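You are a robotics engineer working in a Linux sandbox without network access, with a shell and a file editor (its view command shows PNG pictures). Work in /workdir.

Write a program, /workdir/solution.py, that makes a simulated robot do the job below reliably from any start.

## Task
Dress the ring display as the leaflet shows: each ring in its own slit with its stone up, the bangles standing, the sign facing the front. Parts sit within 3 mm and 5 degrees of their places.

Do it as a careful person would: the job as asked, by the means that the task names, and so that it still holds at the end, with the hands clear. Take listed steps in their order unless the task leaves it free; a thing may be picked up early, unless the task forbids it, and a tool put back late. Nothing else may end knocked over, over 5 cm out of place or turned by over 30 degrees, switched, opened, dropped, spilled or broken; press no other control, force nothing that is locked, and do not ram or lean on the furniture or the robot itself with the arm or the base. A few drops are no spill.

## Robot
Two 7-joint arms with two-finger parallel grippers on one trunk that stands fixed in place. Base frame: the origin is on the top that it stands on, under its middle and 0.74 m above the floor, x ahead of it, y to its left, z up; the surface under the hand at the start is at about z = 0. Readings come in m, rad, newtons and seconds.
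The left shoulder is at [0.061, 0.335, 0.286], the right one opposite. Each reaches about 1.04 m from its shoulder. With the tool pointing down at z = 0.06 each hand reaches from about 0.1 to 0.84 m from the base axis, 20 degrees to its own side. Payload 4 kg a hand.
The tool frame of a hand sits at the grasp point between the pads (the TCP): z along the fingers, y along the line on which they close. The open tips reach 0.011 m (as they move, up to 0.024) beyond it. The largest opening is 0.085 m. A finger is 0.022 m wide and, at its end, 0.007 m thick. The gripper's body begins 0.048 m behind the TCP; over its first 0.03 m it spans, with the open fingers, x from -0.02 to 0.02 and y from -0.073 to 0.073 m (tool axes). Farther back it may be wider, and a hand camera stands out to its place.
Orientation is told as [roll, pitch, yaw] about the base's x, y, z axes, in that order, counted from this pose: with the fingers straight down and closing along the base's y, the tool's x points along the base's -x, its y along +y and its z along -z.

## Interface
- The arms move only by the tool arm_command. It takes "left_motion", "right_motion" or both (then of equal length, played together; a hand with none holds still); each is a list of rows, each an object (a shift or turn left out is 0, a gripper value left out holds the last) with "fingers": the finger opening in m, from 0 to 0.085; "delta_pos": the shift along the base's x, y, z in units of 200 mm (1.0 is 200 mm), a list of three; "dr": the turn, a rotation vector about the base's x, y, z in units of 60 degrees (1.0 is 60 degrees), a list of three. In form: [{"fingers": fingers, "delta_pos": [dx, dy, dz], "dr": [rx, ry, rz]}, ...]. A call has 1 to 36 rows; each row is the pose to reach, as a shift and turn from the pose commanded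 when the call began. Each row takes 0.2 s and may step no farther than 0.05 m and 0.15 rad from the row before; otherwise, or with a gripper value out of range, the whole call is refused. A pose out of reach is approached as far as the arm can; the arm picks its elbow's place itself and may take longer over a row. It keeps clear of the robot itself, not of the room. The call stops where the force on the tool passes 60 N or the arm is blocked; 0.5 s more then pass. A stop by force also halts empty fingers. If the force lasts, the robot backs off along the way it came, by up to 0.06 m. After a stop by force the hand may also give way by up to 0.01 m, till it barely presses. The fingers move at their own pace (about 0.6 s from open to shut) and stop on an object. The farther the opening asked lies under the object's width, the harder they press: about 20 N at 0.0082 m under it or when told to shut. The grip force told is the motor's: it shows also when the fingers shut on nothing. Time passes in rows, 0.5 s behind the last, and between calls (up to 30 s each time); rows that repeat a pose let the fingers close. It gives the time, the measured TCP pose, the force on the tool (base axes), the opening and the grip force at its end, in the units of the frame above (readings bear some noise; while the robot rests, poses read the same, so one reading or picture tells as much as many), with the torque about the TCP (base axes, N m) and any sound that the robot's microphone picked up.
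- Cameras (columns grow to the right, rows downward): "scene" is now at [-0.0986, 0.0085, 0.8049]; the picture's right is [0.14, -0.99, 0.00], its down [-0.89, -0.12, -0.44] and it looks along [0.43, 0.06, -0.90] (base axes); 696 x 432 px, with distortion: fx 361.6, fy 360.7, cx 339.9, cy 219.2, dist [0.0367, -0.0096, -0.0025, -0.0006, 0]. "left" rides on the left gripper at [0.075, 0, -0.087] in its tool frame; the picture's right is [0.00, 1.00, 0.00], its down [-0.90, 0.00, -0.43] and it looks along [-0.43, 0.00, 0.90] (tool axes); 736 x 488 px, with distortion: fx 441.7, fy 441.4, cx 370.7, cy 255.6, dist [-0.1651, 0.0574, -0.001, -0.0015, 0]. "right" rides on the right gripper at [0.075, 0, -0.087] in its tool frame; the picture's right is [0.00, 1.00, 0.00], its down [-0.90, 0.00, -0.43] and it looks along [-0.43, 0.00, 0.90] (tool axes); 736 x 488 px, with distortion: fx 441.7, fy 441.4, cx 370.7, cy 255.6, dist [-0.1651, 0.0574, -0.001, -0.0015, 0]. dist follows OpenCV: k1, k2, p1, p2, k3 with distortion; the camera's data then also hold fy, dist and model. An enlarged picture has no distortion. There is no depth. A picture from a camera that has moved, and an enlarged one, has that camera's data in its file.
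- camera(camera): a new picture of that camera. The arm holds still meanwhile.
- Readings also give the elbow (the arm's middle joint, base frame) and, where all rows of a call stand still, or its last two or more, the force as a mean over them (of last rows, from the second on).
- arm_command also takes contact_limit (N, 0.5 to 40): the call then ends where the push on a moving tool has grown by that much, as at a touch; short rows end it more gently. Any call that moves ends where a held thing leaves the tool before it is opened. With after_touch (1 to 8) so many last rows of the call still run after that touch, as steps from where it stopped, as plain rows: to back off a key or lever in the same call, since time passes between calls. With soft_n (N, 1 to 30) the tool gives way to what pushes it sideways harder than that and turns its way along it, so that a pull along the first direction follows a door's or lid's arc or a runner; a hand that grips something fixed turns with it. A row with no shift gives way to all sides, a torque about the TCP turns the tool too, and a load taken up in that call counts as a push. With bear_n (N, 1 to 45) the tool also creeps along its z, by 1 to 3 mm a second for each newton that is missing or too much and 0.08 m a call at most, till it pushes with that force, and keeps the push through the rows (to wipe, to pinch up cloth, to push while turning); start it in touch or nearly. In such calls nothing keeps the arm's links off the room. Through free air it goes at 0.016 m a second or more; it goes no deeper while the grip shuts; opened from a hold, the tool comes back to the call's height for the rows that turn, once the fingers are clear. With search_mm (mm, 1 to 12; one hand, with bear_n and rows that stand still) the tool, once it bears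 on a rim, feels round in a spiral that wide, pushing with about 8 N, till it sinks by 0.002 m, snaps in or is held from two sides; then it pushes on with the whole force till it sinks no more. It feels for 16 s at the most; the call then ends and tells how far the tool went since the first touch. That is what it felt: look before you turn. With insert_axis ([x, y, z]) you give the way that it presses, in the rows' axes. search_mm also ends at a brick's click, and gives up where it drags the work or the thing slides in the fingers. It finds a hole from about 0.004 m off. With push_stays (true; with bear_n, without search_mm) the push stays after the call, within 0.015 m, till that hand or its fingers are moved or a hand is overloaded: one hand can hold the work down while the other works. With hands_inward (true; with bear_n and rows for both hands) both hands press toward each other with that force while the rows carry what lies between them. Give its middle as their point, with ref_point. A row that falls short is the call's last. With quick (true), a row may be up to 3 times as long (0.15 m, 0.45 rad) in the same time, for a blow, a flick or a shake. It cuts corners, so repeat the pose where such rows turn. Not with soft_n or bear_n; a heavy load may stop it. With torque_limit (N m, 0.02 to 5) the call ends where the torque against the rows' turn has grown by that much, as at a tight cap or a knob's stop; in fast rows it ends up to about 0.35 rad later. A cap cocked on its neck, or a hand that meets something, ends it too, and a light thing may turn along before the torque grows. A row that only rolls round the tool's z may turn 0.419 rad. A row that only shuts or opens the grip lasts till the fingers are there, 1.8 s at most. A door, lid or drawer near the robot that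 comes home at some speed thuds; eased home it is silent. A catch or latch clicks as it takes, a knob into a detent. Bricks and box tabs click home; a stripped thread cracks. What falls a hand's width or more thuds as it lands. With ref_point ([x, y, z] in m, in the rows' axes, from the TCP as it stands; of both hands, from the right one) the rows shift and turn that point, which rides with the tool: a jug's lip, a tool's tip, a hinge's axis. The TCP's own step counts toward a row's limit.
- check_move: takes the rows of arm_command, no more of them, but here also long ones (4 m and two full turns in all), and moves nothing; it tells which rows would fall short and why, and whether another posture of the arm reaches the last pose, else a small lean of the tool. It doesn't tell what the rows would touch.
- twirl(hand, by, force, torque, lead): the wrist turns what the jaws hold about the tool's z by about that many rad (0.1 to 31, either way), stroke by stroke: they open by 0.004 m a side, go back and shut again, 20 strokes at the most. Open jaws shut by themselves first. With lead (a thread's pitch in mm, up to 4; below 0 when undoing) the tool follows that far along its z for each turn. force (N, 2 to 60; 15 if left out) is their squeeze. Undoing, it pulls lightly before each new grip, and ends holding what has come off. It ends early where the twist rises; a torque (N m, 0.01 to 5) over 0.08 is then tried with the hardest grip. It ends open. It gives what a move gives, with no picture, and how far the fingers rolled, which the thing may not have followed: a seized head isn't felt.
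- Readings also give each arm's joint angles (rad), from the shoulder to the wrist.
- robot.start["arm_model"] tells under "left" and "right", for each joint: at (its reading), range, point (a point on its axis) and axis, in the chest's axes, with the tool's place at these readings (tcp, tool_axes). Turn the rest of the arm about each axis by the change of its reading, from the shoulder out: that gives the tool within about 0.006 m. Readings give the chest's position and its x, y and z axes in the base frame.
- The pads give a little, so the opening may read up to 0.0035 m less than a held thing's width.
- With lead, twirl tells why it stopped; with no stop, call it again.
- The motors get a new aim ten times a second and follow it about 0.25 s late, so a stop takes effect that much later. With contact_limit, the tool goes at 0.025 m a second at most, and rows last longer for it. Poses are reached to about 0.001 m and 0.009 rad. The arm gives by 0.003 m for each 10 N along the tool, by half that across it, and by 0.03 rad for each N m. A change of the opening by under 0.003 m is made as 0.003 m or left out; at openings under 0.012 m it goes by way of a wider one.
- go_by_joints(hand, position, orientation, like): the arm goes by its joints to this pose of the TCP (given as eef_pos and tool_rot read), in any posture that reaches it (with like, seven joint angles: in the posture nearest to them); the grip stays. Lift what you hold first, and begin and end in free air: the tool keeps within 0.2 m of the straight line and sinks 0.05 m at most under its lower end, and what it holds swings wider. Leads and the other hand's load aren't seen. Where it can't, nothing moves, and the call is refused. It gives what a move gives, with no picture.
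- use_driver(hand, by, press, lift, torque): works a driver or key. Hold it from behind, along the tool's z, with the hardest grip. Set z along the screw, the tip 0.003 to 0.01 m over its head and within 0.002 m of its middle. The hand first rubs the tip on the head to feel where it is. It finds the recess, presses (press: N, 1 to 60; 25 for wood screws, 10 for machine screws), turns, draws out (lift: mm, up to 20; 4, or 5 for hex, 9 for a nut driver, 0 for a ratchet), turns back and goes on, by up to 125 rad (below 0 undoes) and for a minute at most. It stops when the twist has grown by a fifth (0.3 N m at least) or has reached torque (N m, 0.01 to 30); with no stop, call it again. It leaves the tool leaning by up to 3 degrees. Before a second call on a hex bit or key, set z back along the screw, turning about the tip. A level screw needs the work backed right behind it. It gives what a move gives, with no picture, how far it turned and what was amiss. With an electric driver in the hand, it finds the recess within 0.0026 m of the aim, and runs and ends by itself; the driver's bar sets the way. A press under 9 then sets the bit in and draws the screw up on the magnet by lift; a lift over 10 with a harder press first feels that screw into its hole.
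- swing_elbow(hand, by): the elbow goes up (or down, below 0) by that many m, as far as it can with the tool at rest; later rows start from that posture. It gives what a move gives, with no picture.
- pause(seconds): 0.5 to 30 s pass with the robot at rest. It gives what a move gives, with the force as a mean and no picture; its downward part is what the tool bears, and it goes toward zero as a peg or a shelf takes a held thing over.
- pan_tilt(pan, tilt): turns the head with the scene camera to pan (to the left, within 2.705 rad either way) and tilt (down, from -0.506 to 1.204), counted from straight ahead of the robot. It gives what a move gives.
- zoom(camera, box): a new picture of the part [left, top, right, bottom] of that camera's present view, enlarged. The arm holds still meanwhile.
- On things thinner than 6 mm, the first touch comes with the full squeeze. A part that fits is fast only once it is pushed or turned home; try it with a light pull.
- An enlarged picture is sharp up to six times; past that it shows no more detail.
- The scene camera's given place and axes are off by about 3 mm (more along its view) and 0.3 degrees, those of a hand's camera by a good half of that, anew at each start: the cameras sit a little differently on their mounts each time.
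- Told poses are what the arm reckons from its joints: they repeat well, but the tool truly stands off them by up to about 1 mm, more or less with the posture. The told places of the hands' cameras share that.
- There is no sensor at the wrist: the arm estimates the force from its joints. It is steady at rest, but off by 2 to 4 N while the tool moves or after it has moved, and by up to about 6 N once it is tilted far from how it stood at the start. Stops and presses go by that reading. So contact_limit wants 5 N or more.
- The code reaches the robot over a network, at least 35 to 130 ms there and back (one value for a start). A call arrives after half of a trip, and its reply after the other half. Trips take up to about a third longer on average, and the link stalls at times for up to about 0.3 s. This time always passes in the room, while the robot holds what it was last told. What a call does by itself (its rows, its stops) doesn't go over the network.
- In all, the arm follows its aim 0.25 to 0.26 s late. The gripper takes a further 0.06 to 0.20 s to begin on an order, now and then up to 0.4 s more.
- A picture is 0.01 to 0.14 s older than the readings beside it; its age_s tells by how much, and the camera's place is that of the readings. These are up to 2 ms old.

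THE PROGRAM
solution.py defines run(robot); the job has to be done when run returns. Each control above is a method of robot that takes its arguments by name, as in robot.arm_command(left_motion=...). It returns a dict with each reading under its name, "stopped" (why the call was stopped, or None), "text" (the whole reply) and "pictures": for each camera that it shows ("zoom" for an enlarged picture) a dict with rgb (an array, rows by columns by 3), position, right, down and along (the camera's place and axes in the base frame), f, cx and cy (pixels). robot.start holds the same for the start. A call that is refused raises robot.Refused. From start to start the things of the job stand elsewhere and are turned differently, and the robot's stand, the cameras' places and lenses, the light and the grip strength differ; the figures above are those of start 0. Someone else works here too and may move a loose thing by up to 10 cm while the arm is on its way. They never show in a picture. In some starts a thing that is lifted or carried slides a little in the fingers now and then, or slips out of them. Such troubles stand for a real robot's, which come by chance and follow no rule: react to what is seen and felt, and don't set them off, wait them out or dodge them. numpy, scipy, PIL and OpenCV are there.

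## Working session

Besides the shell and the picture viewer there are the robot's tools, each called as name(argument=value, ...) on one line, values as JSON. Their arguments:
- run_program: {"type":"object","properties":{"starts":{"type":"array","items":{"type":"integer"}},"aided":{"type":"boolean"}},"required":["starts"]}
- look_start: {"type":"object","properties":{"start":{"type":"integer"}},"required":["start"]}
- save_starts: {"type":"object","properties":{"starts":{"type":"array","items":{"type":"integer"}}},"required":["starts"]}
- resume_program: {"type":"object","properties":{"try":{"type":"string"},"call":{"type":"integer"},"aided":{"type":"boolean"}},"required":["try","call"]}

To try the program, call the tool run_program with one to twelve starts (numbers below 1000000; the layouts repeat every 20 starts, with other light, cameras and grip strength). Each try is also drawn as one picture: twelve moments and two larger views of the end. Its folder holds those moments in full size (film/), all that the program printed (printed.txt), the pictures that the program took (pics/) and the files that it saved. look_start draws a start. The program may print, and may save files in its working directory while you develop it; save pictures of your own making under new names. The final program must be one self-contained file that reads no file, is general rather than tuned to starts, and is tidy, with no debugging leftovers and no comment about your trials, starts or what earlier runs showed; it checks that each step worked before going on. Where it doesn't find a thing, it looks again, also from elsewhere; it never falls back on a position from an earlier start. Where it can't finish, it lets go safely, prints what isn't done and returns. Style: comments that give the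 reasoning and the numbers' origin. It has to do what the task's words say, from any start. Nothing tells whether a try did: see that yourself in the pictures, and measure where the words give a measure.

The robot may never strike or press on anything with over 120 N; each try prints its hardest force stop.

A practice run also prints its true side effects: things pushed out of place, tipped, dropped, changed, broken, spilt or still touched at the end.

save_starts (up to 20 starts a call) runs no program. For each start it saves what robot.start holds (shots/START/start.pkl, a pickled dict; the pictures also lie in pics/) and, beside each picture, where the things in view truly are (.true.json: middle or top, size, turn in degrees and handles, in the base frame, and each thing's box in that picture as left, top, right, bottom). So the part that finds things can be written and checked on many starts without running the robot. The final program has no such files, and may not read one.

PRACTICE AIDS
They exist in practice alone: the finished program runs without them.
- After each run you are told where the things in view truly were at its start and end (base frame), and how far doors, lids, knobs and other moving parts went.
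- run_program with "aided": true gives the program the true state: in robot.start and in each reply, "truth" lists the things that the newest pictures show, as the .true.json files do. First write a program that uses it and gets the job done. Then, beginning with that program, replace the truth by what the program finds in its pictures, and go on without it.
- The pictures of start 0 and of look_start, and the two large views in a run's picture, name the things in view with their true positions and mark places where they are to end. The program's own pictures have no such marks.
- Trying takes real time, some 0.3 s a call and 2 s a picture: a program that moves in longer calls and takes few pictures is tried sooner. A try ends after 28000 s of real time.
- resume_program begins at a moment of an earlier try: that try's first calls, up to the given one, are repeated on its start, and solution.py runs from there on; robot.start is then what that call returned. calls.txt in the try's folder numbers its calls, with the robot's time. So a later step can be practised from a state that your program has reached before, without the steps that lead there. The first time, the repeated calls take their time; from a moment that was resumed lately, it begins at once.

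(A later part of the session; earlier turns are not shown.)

View /workdir/v/a.png

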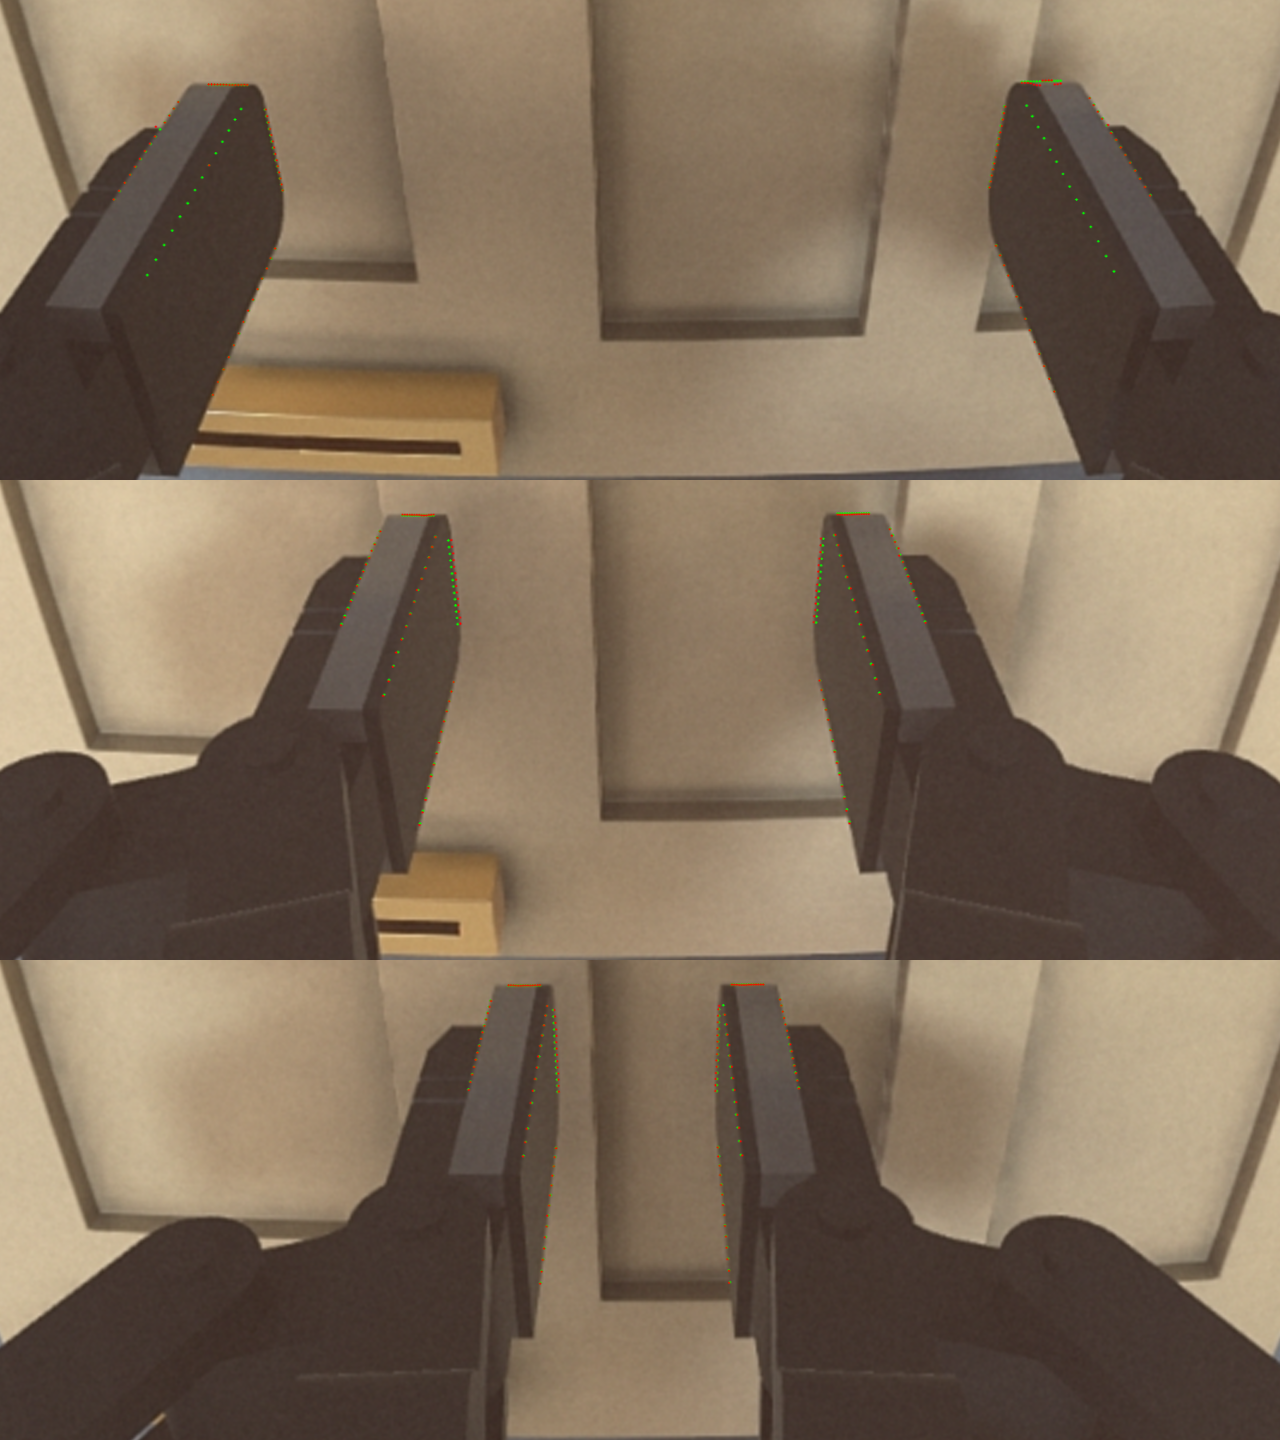

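```bash
cd /workdir; cat > dev/base.py <<'EOF'
import numpy as np, cv2, json, pickle
from scipy.spatial.transform import Rotation as Rot
np.set_printoptions(precision=1,suppress=True,linewidth=200)
R0=np.diag([-1.,1.,-1.]); D=np.pi/180
def rot(rpy): return Rot.from_euler('xyz',rpy).as_matrix()@R0
tip=lambda g:.011+np.sqrt(.0575**2-(g/2-.0057)**2)-.044
LOG=[]
class Arm:
    def __init__(s,robot,side):
        s.robot=robot; s.side=side; s.read(robot.start)
    def read(s,r):
        s.last=r
        s.p=np.array(r[s.side+'_eef_pos']); s.rpy=np.array(r[s.side+'_tool_rot']); s.R=rot(s.rpy); s.gap=r[s.side+'_finger_gap']
        s.F=np.array(r[s.side+'_wrist_force']); s.q=r[s.side+'_joint angles']; s.grip=r[s.side+'_finger_force']
    def go(s,p=None,R=None,fingers=None,step=.04,hold=0,**kw):
        p=s.p if p is None else np.array(p,float); R=s.R if R is None else R
        for _ in range(5):
            d=p-s.p; w=Rot.from_matrix(R@s.R.T).as_rotvec()
            n=max(1,int(np.ceil(max(np.linalg.norm(d)/step,np.linalg.norm(w)/.14))))
            m=min(n,36-hold)
            rows=[dict(delta_pos=(d*k/n/.2).tolist(),dr=(w*k/n/(np.pi/3)).tolist()) for k in list(range(1,m+1))+[m]*hold]
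            if fingers is not None:
                for r in rows: r['fingers']=fingers
            r=s.robot.arm_command(**{s.side+'_motion':rows},**kw); s.read(r)
            extra={k:v for k,v in r.items() if not k.startswith(('left_','right_','chest','head','text','truth','pictures','time','stopped')) and 'joints allow' not in k}
            if extra: print('  extra',extra)
            if r['stopped']: print('  stopped',r['stopped'][:110]); return r
            if m==n: return r
    def exact(s,p,R=None,n=3):
        for _ in range(n):
            s.go(p,R)
            if np.linalg.norm(s.p-p)<.00025: break
    def say(s,t): print(t,'p',s.p*1000,'rpy',s.rpy/D,'gap %.1f grip %.1f'%(s.gap*1000,s.grip),'F',s.F)
    def snap(arm,tag,zoom=None):
        r=arm.robot.camera(camera=arm.side) if zoom is None else arm.robot.zoom(camera=arm.side,box=zoom)
        p=dict(list(r['pictures'].values())[0]); p.update(tag=tag,side=arm.side,tcp=arm.p.copy(),R=arm.R.copy(),gap=arm.gap,q=arm.q,truth=r.get('truth'))
        LOG.append(p); arm.truth=r.get('truth'); return p
    def tell(s,name):
        for o in s.truth or []:
            if name in o['name']: print('    true',o['name'],o['centre'],o.get('yaw'),o.get('tilt'),o.get('foot_top_z'))
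def dump(): pickle.dump(LOG,open('log.pkl','wb'))
EOF
cat dev/base.py > solution.py; cat >> solution.py <<'EOF'
def run(robot):
    L=Arm(robot,'left'); R=Arm(robot,'right')
    R.go([.24,-.46,.46],rot([0,0,0])); R.say('park'); print(R.q)
    V=rot([0,0,0])
    # small steps
    L.go([.2646,.1942,.12],V,fingers=.06)
    for d in ([0,0,0],[.0003,0,0],[.0003,0,0],[-.0003,0,0],[-.0006,0,0],[0,.0005,0],[0,-.0005,0],[0,0,.0005],[0,0,-.0005]):
        p=L.p.copy(); L.go(L.p+d); print(np.array(d)*1000,(L.p-p)*1000,L.rpy/D)
    Rf=rot([0,0,-2.4*D]); z=.0277-.010+tip(.045)
    L.exact([.2646,.1942,z+.02],Rf); L.exact([.2646,.1942,z],Rf); L.say('at frame')
    L.go(fingers=0.,hold=4); L.say('gripped')
    L.go(L.p+[0,0,.04]); L.snap('frame held'); L.tell('frame')
    t=np.array([.2526,.0832,.0242+.009+tip(.045)])
    L.go(t+[0,0,.025],V); L.exact(t+[0,0,.003],V); L.say('over'); L.snap('over'); L.tell('frame')
    L.go(t-[0,0,.009],V,step=.001,contact_limit=5); L.say('down'); L.snap('down'); L.tell('frame')
    L.go(fingers=.053,hold=3); L.say('open'); L.go(L.p+[0,0,.06]); L.snap('after');L.tell('frame')
    Rf=rot([0,0,86*D]); z=.0265-.005+tip(.039)
    L.go([.377,.3192,.1],Rf); L.snap('pad')
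    L.exact([.377,.3192,z+.02],Rf); L.exact([.377,.3192,z],Rf); L.say('at pad')
    L.go(fingers=0.,hold=4); L.say('gripped')
    L.go(L.p+[0,0,.06]); L.snap('pad held'); L.tell('pad')
    t=np.array([.2526,.0832,.040+.013+tip(.039)])
    L.go(t+[0,0,.025],V); L.exact(t+[0,0,.003],V); L.say('over'); L.snap('over'); L.tell('pad')
    L.go(t-[0,0,.019],V,step=.001,contact_limit=5); L.say('down'); L.snap('down'); L.tell('pad')
    L.go(L.p+[0,0,.002]);L.go(fingers=.053,hold=3); L.say('open'); L.go(L.p+[0,0,.05]); L.snap('after');L.tell('pad')
    # rings: across the band, then by the head
    for name,p,k,g,zt in (('orange',[.2456,-.1848],-1.5,.021,.0248),('red',[.2735,-.2498],-.5,.012,.0355),('pink',[.1896,-.1848],.5,.021,.0255),('pearl',[.2175,-.2497],1.5,.010,.0355)):
        z=zt+tip(g)
        L.go(p+[.11],V,fingers=g+.012); L.exact(p+[z+.02],V); L.exact(p+[z],V); L.say('at '+name)
        L.go(fingers=0.,hold=4); L.say('gripped'); L.snap('gripped')
        for _ in range(3): L.go(L.p+[0,0,.003],step=.001); L.say('  up')
        L.go(L.p+[0,0,.04]); L.snap('held',[270,220,470,353]); L.tell(name)
        t=np.array([.2526+k*.021,.0832,z+.0165+.010])
        L.go(t+[0,0,.025],V); L.exact(t+[0,0,.002],V); L.say('over'); L.snap('over'); L.tell(name)
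        for _ in range(4): L.go(t-[0,0,.003*_+.002],V,step=.001,contact_limit=8); L.say('  down')
        L.snap('down'); L.tell(name)
        L.go(fingers=g+.012,hold=3); L.say('open'); L.go(L.p+[0,0,.05]); L.snap('after');L.tell(name)
    dump()
EOF
```

```text
(no output)
```

run_program(starts=[0], aided=true)

```text
start 0: the program ran to its end; ended at 161 s after 158 calls; force stops 0; side effects: none; picture: runs/005_start0/film.png
truly, at the start (base frame, m): empty ring frame middle [0.266, 0.194, 0.019], turned -92.0 degrees; slotted ring pad middle [0.413, 0.147, 0.017], turned -36.0 degrees; empty ring frame middle [0.19, 0.286, 0.019], turned -49.0 degrees; slotted ring pad middle [0.378, 0.318, 0.018], turned -4.0 degrees; white pearl cocktail ring middle [0.219, -0.25, 0.03], turned -90.0 degrees; pink cocktail ring middle [0.191, -0.185, 0.029], turned -90.0 degrees; red cocktail ring middle [0.275, -0.25, 0.029], turned -90.0 degrees; orange cocktail ring middle [0.247, -0.185, 0.029], turned -90.0 degrees; blue cocktail ring middle [0.191, -0.25, 0.029], turned -90.0 degrees; green cocktail ring middle [0.275, -0.185, 0.029], turned -90.0 degrees; purple cocktail ring middle [0.247, -0.25, 0.029], turned -90.0 degrees; black cocktail ring middle [0.219, -0.185, 0.029], turned -90.0 degrees; slotted bangle block middle [0.39, -0.321, 0.022], turned -134.0 degrees; round gold display bangle middle [0.369, -0.205, 0.045], turned -90.0 degrees; round silver display bangle middle [0.331, -0.205, 0.045], turned -90.0 degrees; new season sign middle [0.385, 0.04, 0.047], turned -90.0 degrees
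truly, at the end (base frame, m): empty ring frame middle [0.254, 0.083, 0.03], turned -90.0 degrees; slotted ring pad middle [0.413, 0.147, 0.017], turned -35.0 degrees; empty ring frame middle [0.19, 0.286, 0.019], turned -49.0 degrees; slotted ring pad middle [0.253, 0.083, 0.033], turned -90.0 degrees; white pearl cocktail ring middle [0.285, 0.083, 0.047], turned -90.0 degrees; pink cocktail ring middle [0.264, 0.083, 0.046], turned -90.0 degrees; red cocktail ring middle [0.243, 0.083, 0.046], turned -90.0 degrees; orange cocktail ring middle [0.221, 0.083, 0.046], turned -90.0 degrees; blue cocktail ring middle [0.191, -0.25, 0.029], turned -90.0 degrees; green cocktail ring middle [0.275, -0.185, 0.029], turned -90.0 degrees; purple cocktail ring middle [0.247, -0.25, 0.029], turned -90.0 degrees; black cocktail ring middle [0.219, -0.185, 0.029], turned -90.0 degrees; slotted bangle block middle [0.39, -0.321, 0.022], turned -134.0 degrees; round gold display bangle middle [0.369, -0.205, 0.045], turned -90.0 degrees; round silver display bangle middle [0.331, -0.205, 0.045], turned -90.0 degrees; new season sign middle [0.386, 0.04, 0.047], turned -90.0 degrees
4.9   50.1] rpy [0.3 0.1 0.3] gap 32.8 grip 0.1 F [ 1.2 -0.3 -1.5]
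gripped p [ 189.8 -184.9   50. ] rpy [0.2 0.1 0.3] gap 20.0 grip 19.8 F [ 0.5 -0.8 -1.3]
  up p [ 189.6 -184.9   52.8] rpy [0.2 0.1 0.3] gap 20.0 grip 19.8 F [ 1.2  0.5 -2.1]
  up p [ 189.7 -185.1   56.3] rpy [0.2 0.1 0.3] gap 20.0 grip 19.8 F [-0.5 -0.3 -0.8]
  up p [ 189.5 -184.9   59.1] rpy [0.2 0.1 0.3] gap 20.0 grip 19.3 F [-1.   1.6 -2.1]
    true pink cocktail ring [0.191, -0.185, 0.078] -90.0 1 [0.064, 0.092]
over p [263.3  83.2  77.9] rpy [-0.3  0.3  0.3] gap 20.0 grip 19.8 F [ 0.  -1.  -1.8]
    true pink cocktail ring [0.264, 0.083, 0.057] -90.0 2 [0.043, 0.071]
  down p [263.4  82.7  74.5] rpy [ 0.2 -0.1 -0.2] gap 20.0 grip 19.5 F [ 0.1  1.9 -0.5]
  down p [263.   83.8  71.6] rpy [ 0.2 -0.1 -0.2] gap 20.0 grip 20.1 F [0.5 0.1 0.7]
  down p [262.8  82.6  67.8] rpy [-0.2 -0.1 -0.1] gap 20.0 grip 20.1 F [ 1.7  1.  -0.4]
  down p [262.8  83.   66.9] rpy [-0.4  0.3  0.3] gap 20.0 grip 19.9 F [2.2 0.2 1.4]
    true pink cocktail ring [0.264, 0.083, 0.046] -90.0 2 [0.032, 0.06]
open p [262.6  82.9  66. ] rpy [0.1 0.4 0.4] gap 33.2 grip 0.0 F [ 1.5 -0.3  0.6]
    true pink cocktail ring [0.264, 0.083, 0.046] -90.0 4 [0.032, 0.06]
at pearl p [ 217.9 -250.3   60.6] rpy [ 0.3 -0.3  0.1] gap 22.0 grip 0.0 F [ 1.   0.6 -0.2]
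gripped p [ 217.7 -250.2   60.3] rpy [ 0.3 -0.3  0.1] gap 10.0 grip 19.4 F [0.7 0.2 0.4]
  up p [ 217.8 -250.1   63.5] rpy [ 0.3 -0.3  0.1] gap 10.0 grip 19.5 F [ 1.1 -0.2  0. ]
  up p [ 217.9 -250.    65.8] rpy [ 0.3 -0.3  0.1] gap 10.0 grip 20.0 F [ 1.8  0.9 -0.9]
  up p [ 217.5 -250.2   69.2] rpy [ 0.3 -0.3  0.1] gap 10.0 grip 19.9 F [-0.1  0.3 -1.7]
    true white pearl cocktail ring [0.218, -0.25, 0.08] -90.0 1 [0.065, 0.094]
over p [284.2  83.4  89.2] rpy [0.2 0.2 0.1] gap 10.0 grip 20.0 F [-0.2  0.  -3. ]
    true white pearl cocktail ring [0.285, 0.084, 0.059] -90.0 1 [0.044, 0.073]
  down p [283.6  82.7  84.5] rpy [ 0.2 -0.4 -0.4] gap 10.0 grip 19.6 F [ 0.4  0.1 -0.7]
  down p [284.5  83.7  81.4] rpy [0.1 0.1 0.2] gap 10.0 grip 20.4 F [-0.4  1.7  0.3]
  down p [284.2  83.7  78.9] rpy [-0.4  0.   0.2] gap 10.0 grip 19.8 F [ 0.3  1.2 -1.5]
  down p [284.5  82.3  76.8] rpy [ 0.1  0.  -0.4] gap 10.0 grip 19.7 F [1.1 1.8 4.6]
    true white pearl cocktail ring [0.285, 0.083, 0.047] -90.0 1 [0.032, 0.061]
open p [284.5  82.2  77. ] rpy [ 0.1  0.1 -0.4] gap 22.4 grip 0.1 F [ 2.3  0.6 -0.8]
    true white pearl cocktail ring [0.285, 0.083, 0.047] -90.0 1 [0.032, 0.062]
```

```bash
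cd /workdir; cat runs/005*/printed.txt | cut -c1-170
```

```text
park p [ 239.6 -460.2  460.1] rpy [ 0.2 -0.4  0. ] gap 85.3 grip 0.1 F [ 0.5  0.4 -0.6]
[-1.878, 0.621, -2.321, 1.525, 0.49, 2.012, 2.822]
[0 0 0] [-0.2  0.  -0.2] [0.  0.  0.1]
[0.3 0.  0. ] [1.1 0.3 0.1] [0.  0.  0.1]
[0.3 0.  0. ] [-0.1  0.  -0.1] [0.  0.  0.1]
[-0.3  0.   0. ] [0. 0. 0.] [0.  0.  0.1]
[-0.6  0.   0. ] [-1.1 -0.2 -0.2] [0. 0. 0.]
[0.  0.5 0. ] [0.1 0.  0. ] [0.  0.  0.1]
[ 0.  -0.5  0. ] [-0.1  0.   0. ] [0.  0.  0.1]
[0.  0.  0.5] [0. 0. 0.] [0.  0.  0.1]
[ 0.   0.  -0.5] [0. 0. 0.] [0.  0.  0.1]
at frame p [264.6 194.3  39.6] rpy [ 0.1  0.2 -2. ] gap 60.4 grip 0.0 F [ 1.1  0.8 -1.1]
gripped p [264.3 194.4  39.9] rpy [ 0.1  0.3 -2. ] gap 44.8 grip 19.8 F [ 0.4 -0.1 -0.5]
    true empty ring frame [0.266, 0.194, 0.059] -92.0 0 [0.049, 0.068]
    true empty ring frame [0.19, 0.286, 0.019] -49.0 0 [0.009, 0.028]
over p [253.3  83.6  58.4] rpy [-0.4 -0.1  0.1] gap 44.8 grip 19.9 F [ 0.  -0.6 -1.8]
    true empty ring frame [0.255, 0.084, 0.037] -90.0 1 [0.027, 0.047]
    true empty ring frame [0.19, 0.286, 0.019] -49.0 0 [0.009, 0.028]
  stopped stopped in row 11 (left hand): the force on the tool changed by as much as was asked; the commanded pose now l
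down p [252.3  83.5  50.9] rpy [0.2 0.1 0.1] gap 44.8 grip 19.3 F [ 1.7 -2.1 -0.2]
    true empty ring frame [0.254, 0.084, 0.03] -90.0 0 [0.02, 0.039]
    true empty ring frame [0.19, 0.286, 0.019] -49.0 0 [0.009, 0.028]
open p [252.3  83.5  50.9] rpy [0.2 0.1 0.1] gap 53.2 grip 0.0 F [ 1.6 -2.1 -1.1]
    true empty ring frame [0.254, 0.084, 0.03] -90.0 0 [0.02, 0.039]
    true empty ring frame [0.19, 0.286, 0.019] -49.0 0 [0.009, 0.028]
at pad p [377.3 319.4  44.3] rpy [-0.4  0.  86.3] gap 53.2 grip 0.0 F [ 0.5 -1.6 -1.2]
gripped p [377.4 319.4  44.4] rpy [-0.4  0.  86.3] gap 39.2 grip 19.4 F [ 0.8 -1.2 -1.6]
    true slotted ring pad [0.413, 0.147, 0.017] -36.0 12 [0.0, 0.035]
    true slotted ring pad [0.377, 0.318, 0.078] -4.0 0 [0.069, 0.087]
over p [252.7  83.2  78.8] rpy [-0.2  0.  -0.5] gap 39.2 grip 19.9 F [-0.1 -1.1 -2. ]
    true slotted ring pad [0.413, 0.147, 0.017] -36.0 12 [0.0, 0.035]
    true slotted ring pad [0.251, 0.083, 0.053] -91.0 0 [0.044, 0.062]
  stopped stopped in row 7 (left hand): the force on the tool changed by as much as was asked; the commanded pose now li
down p [253.9  83.5  74.1] rpy [-0.3  0.  -0.5] gap 39.2 grip 19.8 F [ 0.6  0.7 -1.7]
    true slotted ring pad [0.413, 0.147, 0.017] -36.0 12 [0.0, 0.035]
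    true slotted ring pad [0.252, 0.083, 0.048] -91.0 0 [0.038, 0.057]
open p [253.3  82.9  76.2] rpy [0.2 0.  0. ] gap 53.2 grip 0.0 F [ 1.4  1.5 -2. ]
    true slotted ring pad [0.413, 0.147, 0.017] -36.0 12 [0.0, 0.035]
    true slotted ring pad [0.253, 0.083, 0.04] -90.0 10 [0.024, 0.057]
at orange p [ 245.3 -184.8   48.4] rpy [-0.3 -0.1  0. ] gap 33.2 grip 0.1 F [ 0.5  0.3 -1.5]
gripped p [ 245.4 -184.8   48.8] rpy [-0.3 -0.1  0. ] gap 20.4 grip 20.0 F [ 0.8 -0.3 -1. ]
  up p [ 245.2 -185.1   51.7] rpy [-0.4 -0.1  0. ] gap 20.4 grip 19.9 F [ 0.3 -1.3 -2.9]
  up p [ 245.  -184.6   55.3] rpy [-0.4 -0.1  0. ] gap 20.4 grip 20.1 F [ 0.9 -0.7 -3.1]
  up p [ 245.1 -184.9   58. ] rpy [-0.3 -0.1  0. ] gap 20.4 grip 20.2 F [ 0.9  0.8 -1.8]
    true orange cocktail ring [0.247, -0.185, 0.079] -90.0 0 [0.065, 0.092]
over p [221.   83.3  78.3] rpy [0.1 0.2 0.4] gap 20.4 grip 19.5 F [ 1.  -1.6 -0.4]
    true orange cocktail ring [0.223, 0.083, 0.058] -90.0 1 [0.045, 0.072]
  down p [220.9  83.3  73.3] rpy [-0.3 -0.3 -0.1] gap 20.4 grip 20.2 F [ 0.7 -0.7 -1.5]
  down p [221.5  82.8  70. ] rpy [ 0.1  0.3 -0.1] gap 20.4 grip 19.4 F [ 0.3  1.4 -0.9]
  down p [220.5  83.5  68.7] rpy [ 0.1 -0.3 -0.1] gap 20.4 grip 20.2 F [0.1 1.3 0. ]
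  down p [221.4  83.   65.8] rpy [ 0.   0.3 -0.1] gap 20.4 grip 20.1 F [-0.6  0.7  5.9]
    true orange cocktail ring [0.223, 0.083, 0.046] -90.0 1 [0.032, 0.059]
open p [221.5  83.   66. ] rpy [ 0.   0.2 -0.1] gap 33.5 grip 0.1 F [0.  0.4 0.4]
    true orange cocktail ring [0.223, 0.083, 0.046] -90.0 2 [0.032, 0.06]
at red p [ 272.9 -250.7   60.3] rpy [-0.1  0.   0. ] gap 23.6 grip 0.1 F [ 0.3  0.  -0.9]
gripped p [ 273.  -250.7   60.5] rpy [-0.1  0.   0. ] gap 12.4 grip 20.2 F [ 0.3 -0.1 -0.5]
  up p [ 273.2 -250.5   63.5] rpy [-0.2  0.   0. ] gap 12.4 grip 19.9 F [ 0.6 -1.  -1.3]
  up p [ 273.  -250.4   66.2] rpy [-0.2  0.   0. ] gap 12.4 grip 19.7 F [ 1.6 -1.3 -0.4]
  up p [ 273.2 -250.5   69.3] rpy [-0.1  0.   0. ] gap 12.4 grip 20.0 F [ 0.1 -2.3 -0.4]
    true red cocktail ring [0.275, -0.25, 0.078] -90.0 1 [0.064, 0.092]
over p [242.6  83.2  88.8] rpy [ 0.1 -0.1  0. ] gap 12.4 grip 20.1 F [-0.4 -0.6  0.1]
    true red cocktail ring [0.244, 0.083, 0.057] -90.0 1 [0.044, 0.071]
  down p [241.7  83.5  84.9] rpy [0.1 0.  0. ] gap 12.4 grip 19.7 F [ 0.9  0.4 -1. ]
  down p [241.9  83.   81.1] rpy [0.1 0.  0. ] gap 12.4 grip 20.0 F [ 1.6  1.3 -1.4]
  down p [242.   83.2  78.9] rpy [-0.4 -0.1  0. ] gap 12.4 grip 19.7 F [ 2.   0.6 -1.3]
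  down p [242.5  83.1  77. ] rpy [0.  0.4 0. ] gap 12.4 grip 19.6 F [-0.5  1.1  3.9]
    true red cocktail ring [0.244, 0.083, 0.046] -90.0 0 [0.032, 0.059]
open p [242.4  83.3  77.2] rpy [0.  0.5 0. ] gap 24.0 grip 0.1 F [ 0.3  1.3 -2.2]
    true red cocktail ring [0.244, 0.083, 0.046] -90.0 0 [0.032, 0.06]
at pink p [ 189.8 -184.9   50.1] rpy [0.3 0.1 0.3] gap 32.8 grip 0.1 F [ 1.2 -0.3 -1.5]
gripped p [ 189.8 -184.9   50. ] rpy [0.2 0.1 0.3] gap 20.0 grip 19.8 F [ 0.5 -0.8 -1.3]
  up p [ 189.6 -184.9   52.8] rpy [0.2 0.1 0.3] gap 20.0 grip 19.8 F [ 1.2  0.5 -2.1]
  up p [ 189.7 -185.1   56.3] rpy [0.2 0.1 0.3] gap 20.0 grip 19.8 F [-0.5 -0.3 -0.8]
  up p [ 189.5 -184.9   59.1] rpy [0.2 0.1 0.3] gap 20.0 grip 19.3 F [-1.   1.6 -2.1]
    true pink cocktail ring [0.191, -0.185, 0.078] -90.0 1 [0.064, 0.092]
over p [263.3  83.2  77.9] rpy [-0.3  0.3  0.3] gap 20.0 grip 19.8 F [ 0.  -1.  -1.8]
    true pink cocktail ring [0.264, 0.083, 0.057] -90.0 2 [0.043, 0.071]
  down p [263.4  82.7  74.5] rpy [ 0.2 -0.1 -0.2] gap 20.0 grip 19.5 F [ 0.1  1.9 -0.5]
  down p [263.   83.8  71.6] rpy [ 0.2 -0.1 -0.2] gap 20.0 grip 20.1 F [0.5 0.1 0.7]
  down p [262.8  82.6  67.8] rpy [-0.2 -0.1 -0.1] gap 20.0 grip 20.1 F [ 1.7  1.  -0.4]
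  down p [262.8  83.   66.9] rpy [-0.4  0.3  0.3] gap 20.0 grip 19.9 F [2.2 0.2 1.4]
    true pink cocktail ring [0.264, 0.083, 0.046] -90.0 2 [0.032, 0.06]
open p [262.6  82.9  66. ] rpy [0.1 0.4 0.4] gap 33.2 grip 0.0 F [ 1.5 -0.3  0.6]
    true pink cocktail ring [0.264, 0.083, 0.046] -90.0 4 [0.032, 0.06]
at pearl p [ 217.9 -250.3   60.6] rpy [ 0.3 -0.3  0.1] gap 22.0 grip 0.0 F [ 1.   0.6 -0.2]
gripped p [ 217.7 -250.2   60.3] rpy [ 0.3 -0.3  0.1] gap 10.0 grip 19.4 F [0.7 0.2 0.4]
  up p [ 217.8 -250.1   63.5] rpy [ 0.3 -0.3  0.1] gap 10.0 grip 19.5 F [ 1.1 -0.2  0. ]
  up p [ 217.9 -250.    65.8] rpy [ 0.3 -0.3  0.1] gap 10.0 grip 20.0 F [ 1.8  0.9 -0.9]
  up p [ 217.5 -250.2   69.2] rpy [ 0.3 -0.3  0.1] gap 10.0 grip 19.9 F [-0.1  0.3 -1.7]
    true white pearl cocktail ring [0.218, -0.25, 0.08] -90.0 1 [0.065, 0.094]
over p [284.2  83.4  89.2] rpy [0.2 0.2 0.1] gap 10.0 grip 20.0 F [-0.2  0.  -3. ]
    true white pearl cocktail ring [0.285, 0.084, 0.059] -90.0 1 [0.044, 0.073]
  down p [283.6  82.7  84.5] rpy [ 0.2 -0.4 -0.4] gap 10.0 grip 19.6 F [ 0.4  0.1 -0.7]
  down p [284.5  83.7  81.4] rpy [0.1 0.1 0.2] gap 10.0 grip 20.4 F [-0.4  1.7  0.3]
  down p [284.2  83.7  78.9] rpy [-0.4  0.   0.2] gap 10.0 grip 19.8 F [ 0.3  1.2 -1.5]
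  down p [284.5  82.3  76.8] rpy [ 0.1  0.  -0.4] gap 10.0 grip 19.7 F [1.1 1.8 4.6]
    true white pearl cocktail ring [0.285, 0.083, 0.047] -90.0 1 [0.032, 0.061]
open p [284.5  82.2  77. ] rpy [ 0.1  0.1 -0.4] gap 22.4 grip 0.1 F [ 2.3  0.6 -0.8]
    true white pearl cocktail ring [0.285, 0.083, 0.047] -90.0 1 [0.032, 0.062]
```

```bash
cd /workdir; cat > dev/lm.py <<'EOF'
import sys,pickle,cv2,numpy as np
# lm.py log cols scale idx...
L=pickle.load(open(sys.argv[1],'rb')); cols=int(sys.argv[2]); s=float(sys.argv[3]); ims=[]
for i in sys.argv[4:]:
    p=L[int(i)]; im=cv2.resize(p['rgb'][...,::-1],(int(736*s),int(488*s)),interpolation=cv2.INTER_AREA).copy(); cv2.putText(im,f"{i} {p['tag']}",(3,14),0,.5,(0,255,255),1); ims.append(im)
while len(ims)%cols: ims.append(ims[0]*0)
cv2.imwrite('/workdir/v/a.png',np.vstack([np.hstack(ims[i:i+cols]) for i in range(0,len(ims),cols)]))
EOF
python3 dev/lm.py runs/005_start0/log.pkl 3 .66 1 3 6 8 10 11 15 16 28
cat dev/base.py > solution.py; cat >> solution.py <<'EOF'
def run(robot):
    L=Arm(robot,'left'); R=Arm(robot,'right')
    R.go([.24,-.46,.46],rot([0,0,0]))
    V=rot([0,0,0]); rs=np.random.RandomState(0)
    def rel(A,d,n,hold=0):
        rows=[dict(delta_pos=(np.array(d)*k/n/.2).tolist()) for k in list(range(1,n+1))+[n]*hold]
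        A.read(robot.arm_command(**{A.side+'_motion':rows}))
    for mode,(dz,n,hold) in enumerate([(.02,1,0),(.02,4,0),(.02,4,4),(.006,1,0),(.006,3,0),(.006,6,0),(.006,1,4)]):
        E=[];E2=[]
        for k in range(8):
            p=np.array([.25,.04,.12])+rs.uniform(-1,1,3)*[.03,.05,0]
            L.go(p+[0,0,.03],V); p0=L.p.copy()
            rel(L,[0,0,-.02],2); p1=L.p.copy()
            rel(L,[0,0,-dz],n,hold); E.append((L.p-p1+[0,0,dz])*1000); E2.append((p1-p0+[0,0,.02])*1000)
        print(dz,n,hold,'rms',np.sqrt((np.array(E)**2).mean(0)).round(2).tolist(),'max',abs(np.array(E)).max(0),'first',np.sqrt((np.array(E2)**2).mean(0)).round(2).tolist())
    # repeated visits of one commanded pose
    for k in range(3):
        L.go([.24+k*.02,.08-k*.04,.12],V); out=[]
        for j in range(6):
            rel(L,[0,0,.01],1); rel(L,[0,0,-.01],1); out.append(np.r_[L.p*1000,L.rpy/D])
        print(np.array(out))
    L.go([.25,.0,.12],V)
    for j in range(5): rel(L,[0,0,0],1,3); print(L.p*1000,L.q)
    for j in range(2): L.read(robot.pause(seconds=3)); print(L.p*1000,L.q)
    for j in range(8): rel(L,[.0003,0,0],1); print(L.p*1000,L.q)
EOF
```

```text
(no output)
```

View /workdir/v/a.png

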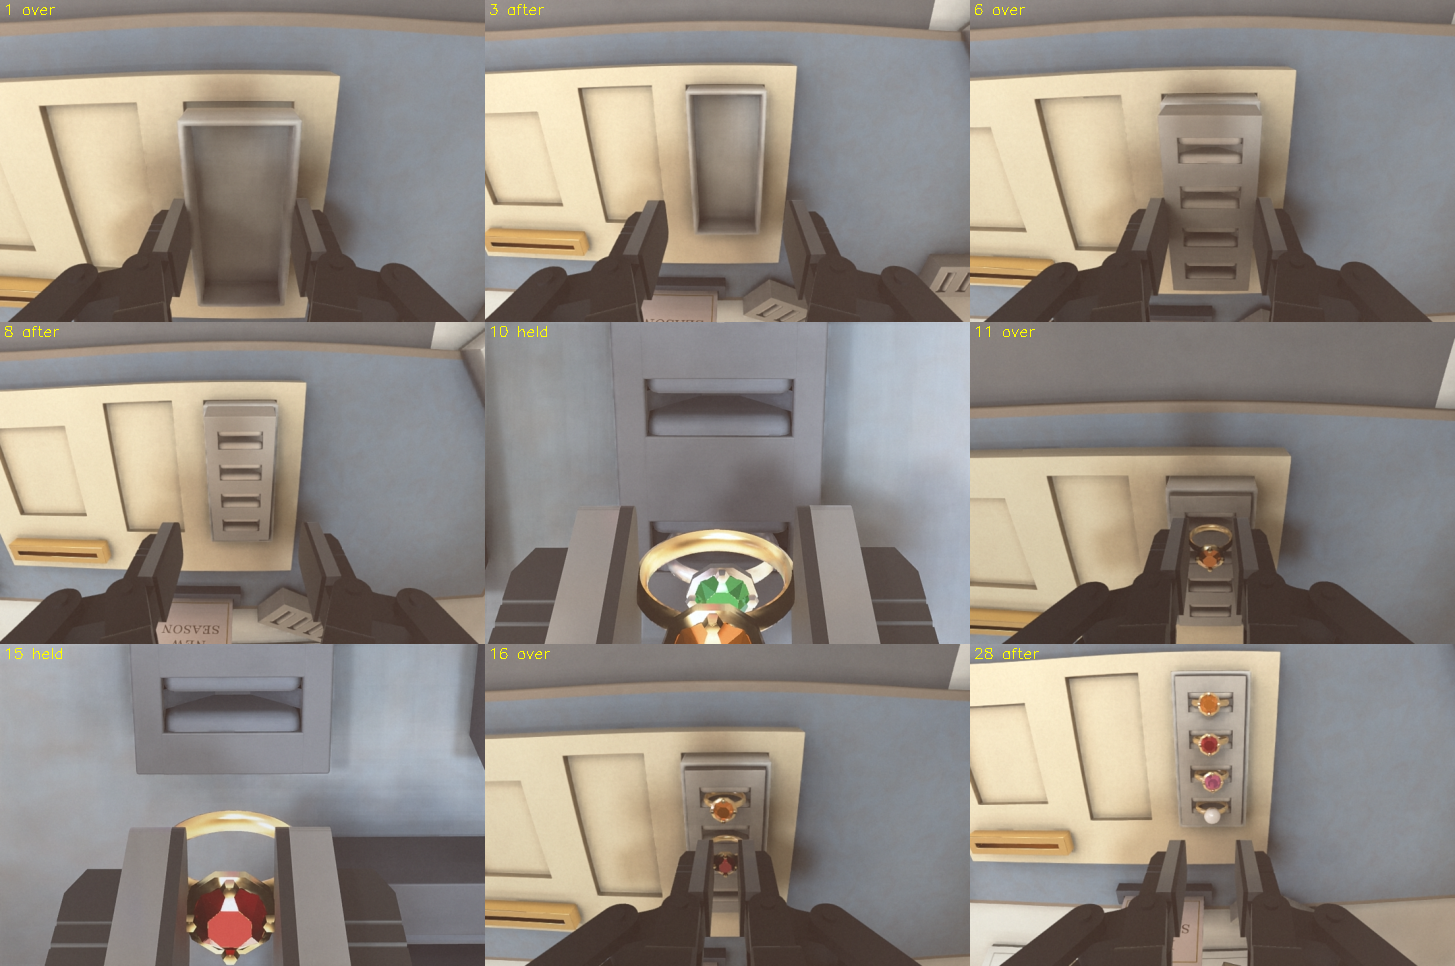

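run_program(starts=[20])

```text
start 20: the program ran to its end; ended at 257 s after 224 calls; force stops 0; side effects: none; picture: runs/006_start20/film.png
truly, at the start (base frame, m): empty ring frame middle [0.266, 0.194, 0.019], turned -92.0 degrees; slotted ring pad middle [0.413, 0.147, 0.017], turned -36.0 degrees; empty ring frame middle [0.19, 0.286, 0.019], turned -49.0 degrees; slotted ring pad middle [0.378, 0.318, 0.018], turned -4.0 degrees; white pearl cocktail ring middle [0.219, -0.25, 0.03], turned -90.0 degrees; pink cocktail ring middle [0.191, -0.185, 0.029], turned -90.0 degrees; red cocktail ring middle [0.275, -0.25, 0.029], turned -90.0 degrees; orange cocktail ring middle [0.247, -0.185, 0.029], turned -90.0 degrees; blue cocktail ring middle [0.191, -0.25, 0.029], turned -90.0 degrees; green cocktail ring middle [0.275, -0.185, 0.029], turned -90.0 degrees; purple cocktail ring middle [0.247, -0.25, 0.029], turned -90.0 degrees; black cocktail ring middle [0.219, -0.185, 0.029], turned -90.0 degrees; slotted bangle block middle [0.39, -0.321, 0.022], turned -134.0 degrees; round gold display bangle middle [0.369, -0.205, 0.045], turned -90.0 degrees; round silver display bangle middle [0.331, -0.205, 0.045], turned -90.0 degrees; new season sign middle [0.385, 0.04, 0.047], turned -90.0 degrees
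truly, at the end (base frame, m): empty ring frame middle [0.266, 0.194, 0.019], turned -92.0 degrees; slotted ring pad middle [0.413, 0.147, 0.017], turned -36.0 degrees; empty ring frame middle [0.19, 0.286, 0.019], turned -49.0 degrees; slotted ring pad middle [0.378, 0.318, 0.018], turned -4.0 degrees; white pearl cocktail ring middle [0.219, -0.25, 0.03], turned -90.0 degrees; pink cocktail ring middle [0.191, -0.185, 0.029], turned -90.0 degrees; red cocktail ring middle [0.275, -0.25, 0.029], turned -90.0 degrees; orange cocktail ring middle [0.247, -0.185, 0.029], turned -90.0 degrees; blue cocktail ring middle [0.191, -0.25, 0.029], turned -90.0 degrees; green cocktail ring middle [0.275, -0.185, 0.029], turned -90.0 degrees; purple cocktail ring middle [0.247, -0.25, 0.029], turned -90.0 degrees; black cocktail ring middle [0.219, -0.185, 0.029], turned -90.0 degrees; slotted bangle block middle [0.39, -0.321, 0.022], turned -134.0 degrees; round gold display bangle middle [0.369, -0.205, 0.045], turned -90.0 degrees; round silver display bangle middle [0.331, -0.205, 0.045], turned -90.0 degrees; new season sign middle [0.385, 0.04, 0.047], turned -90.0 degrees
0.02 1 0 rms [0.47, 0.25, 0.36] max [0.9 0.5 0.9] first [0.53, 0.34, 0.4]
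0.02 4 0 rms [0.26, 0.49, 0.26] max [0.4 1.  0.4] first [0.47, 0.46, 0.77]
0.02 4 4 rms [0.47, 0.4, 0.29] max [0.9 0.8 0.5] first [0.48, 0.47, 0.39]
0.006 1 0 rms [0.3, 0.38, 0.54] max [0.6 0.7 0.9] first [0.55, 0.47, 0.65]
0.006 3 0 rms [0.39, 0.33, 0.38] max [0.7 0.6 0.6] first [0.68, 0.49, 0.38]
0.006 6 0 rms [0.32, 0.57, 0.26] max [0.6 1.1 0.4] first [0.44, 0.33, 0.46]
0.006 1 4 rms [0.27, 0.37, 0.3] max [0.6 0.7 0.5] first [0.5, 0.32, 0.39]
[[239.5  79.8 119.9  -0.1   0.2   0.1]
 [239.4  80.3 120.   -0.1   0.3   0.1]
 [239.4  79.6 120.2  -0.1   0.3   0.1]
 [239.6  79.6 119.9  -0.1   0.3   0.1]
 [239.4  79.6 120.4  -0.1   0.3   0.1]
 [239.7  79.9 120.8  -0.1   0.3   0.1]]
[[259.8  40.1 119.    0.   -0.2  -0.4]
 [260.2  40.  119.1   0.   -0.2  -0.4]
 [260.1  39.9 119.2   0.   -0.2  -0.4]
 [259.8  39.7 119.2   0.   -0.2  -0.5]
 [259.4  39.7 119.4  -0.1  -0.2  -0.4]
 [259.7  40.3 119.3  -0.1  -0.2  -0.4]]
[[279.9   0.1 120.1   0.2  -0.1   0.2]
 [280.1   0.2 120.1   0.2  -0.1   0.2]
 [280.7   0.  120.1   0.2  -0.1   0.2]
 [279.8  -0.1 120.2   0.2  -0.1   0.1]
 [279.8   0.5 119.7   0.1  -0.1   0.1]
 [279.9  -0.2 120.1   0.2  -0.1   0.1]]
[250.7   0.  119.8] [0.616, 0.511, -0.592, 1.984, 0.408, 0.766, 1.689]
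[250.7   0.  119.9] [0.616, 0.511, -0.592, 1.984, 0.408, 0.766, 1.689]
[250.7   0.  119.9] [0.616, 0.511, -0.592, 1.984, 0.408, 0.766, 1.689]
[250.7   0.  119.9] [0.616, 0.511, -0.592, 1.984, 0.408, 0.766, 1.689]
[250.7   0.  119.9] [0.616, 0.511, -0.592, 1.984, 0.408, 0.766, 1.689]
[250.7   0.  119.9] [0.616, 0.511, -0.592, 1.984, 0.408, 0.766, 1.689]
[250.7   0.  119.9] [0.616, 0.511, -0.592, 1.984, 0.408, 0.766, 1.689]
[250.7   0.  119.9] [0.616, 0.511, -0.592, 1.984, 0.408, 0.766, 1.689]
[250.7   0.  119.9] [0.616, 0.511, -0.592, 1.984, 0.408, 0.766, 1.689]
[250.7   0.  119.9] [0.616, 0.511, -0.592, 1.984, 0.408, 0.766, 1.689]
[251.8   0.4 120. ] [0.614, 0.511, -0.592, 1.983, 0.408, 0.766, 1.691]
[251.8   0.4 119.9] [0.614, 0.511, -0.592, 1.983, 0.408, 0.766, 1.691]
[251.8   0.4 119.9] [0.614, 0.511, -0.592, 1.983, 0.408, 0.766, 1.691]
[252.3  -0.  119.8] [0.613, 0.513, -0.592, 1.979, 0.408, 0.768, 1.693]
[252.1  -0.  120. ] [0.614, 0.513, -0.592, 1.981, 0.408, 0.768, 1.693]
```

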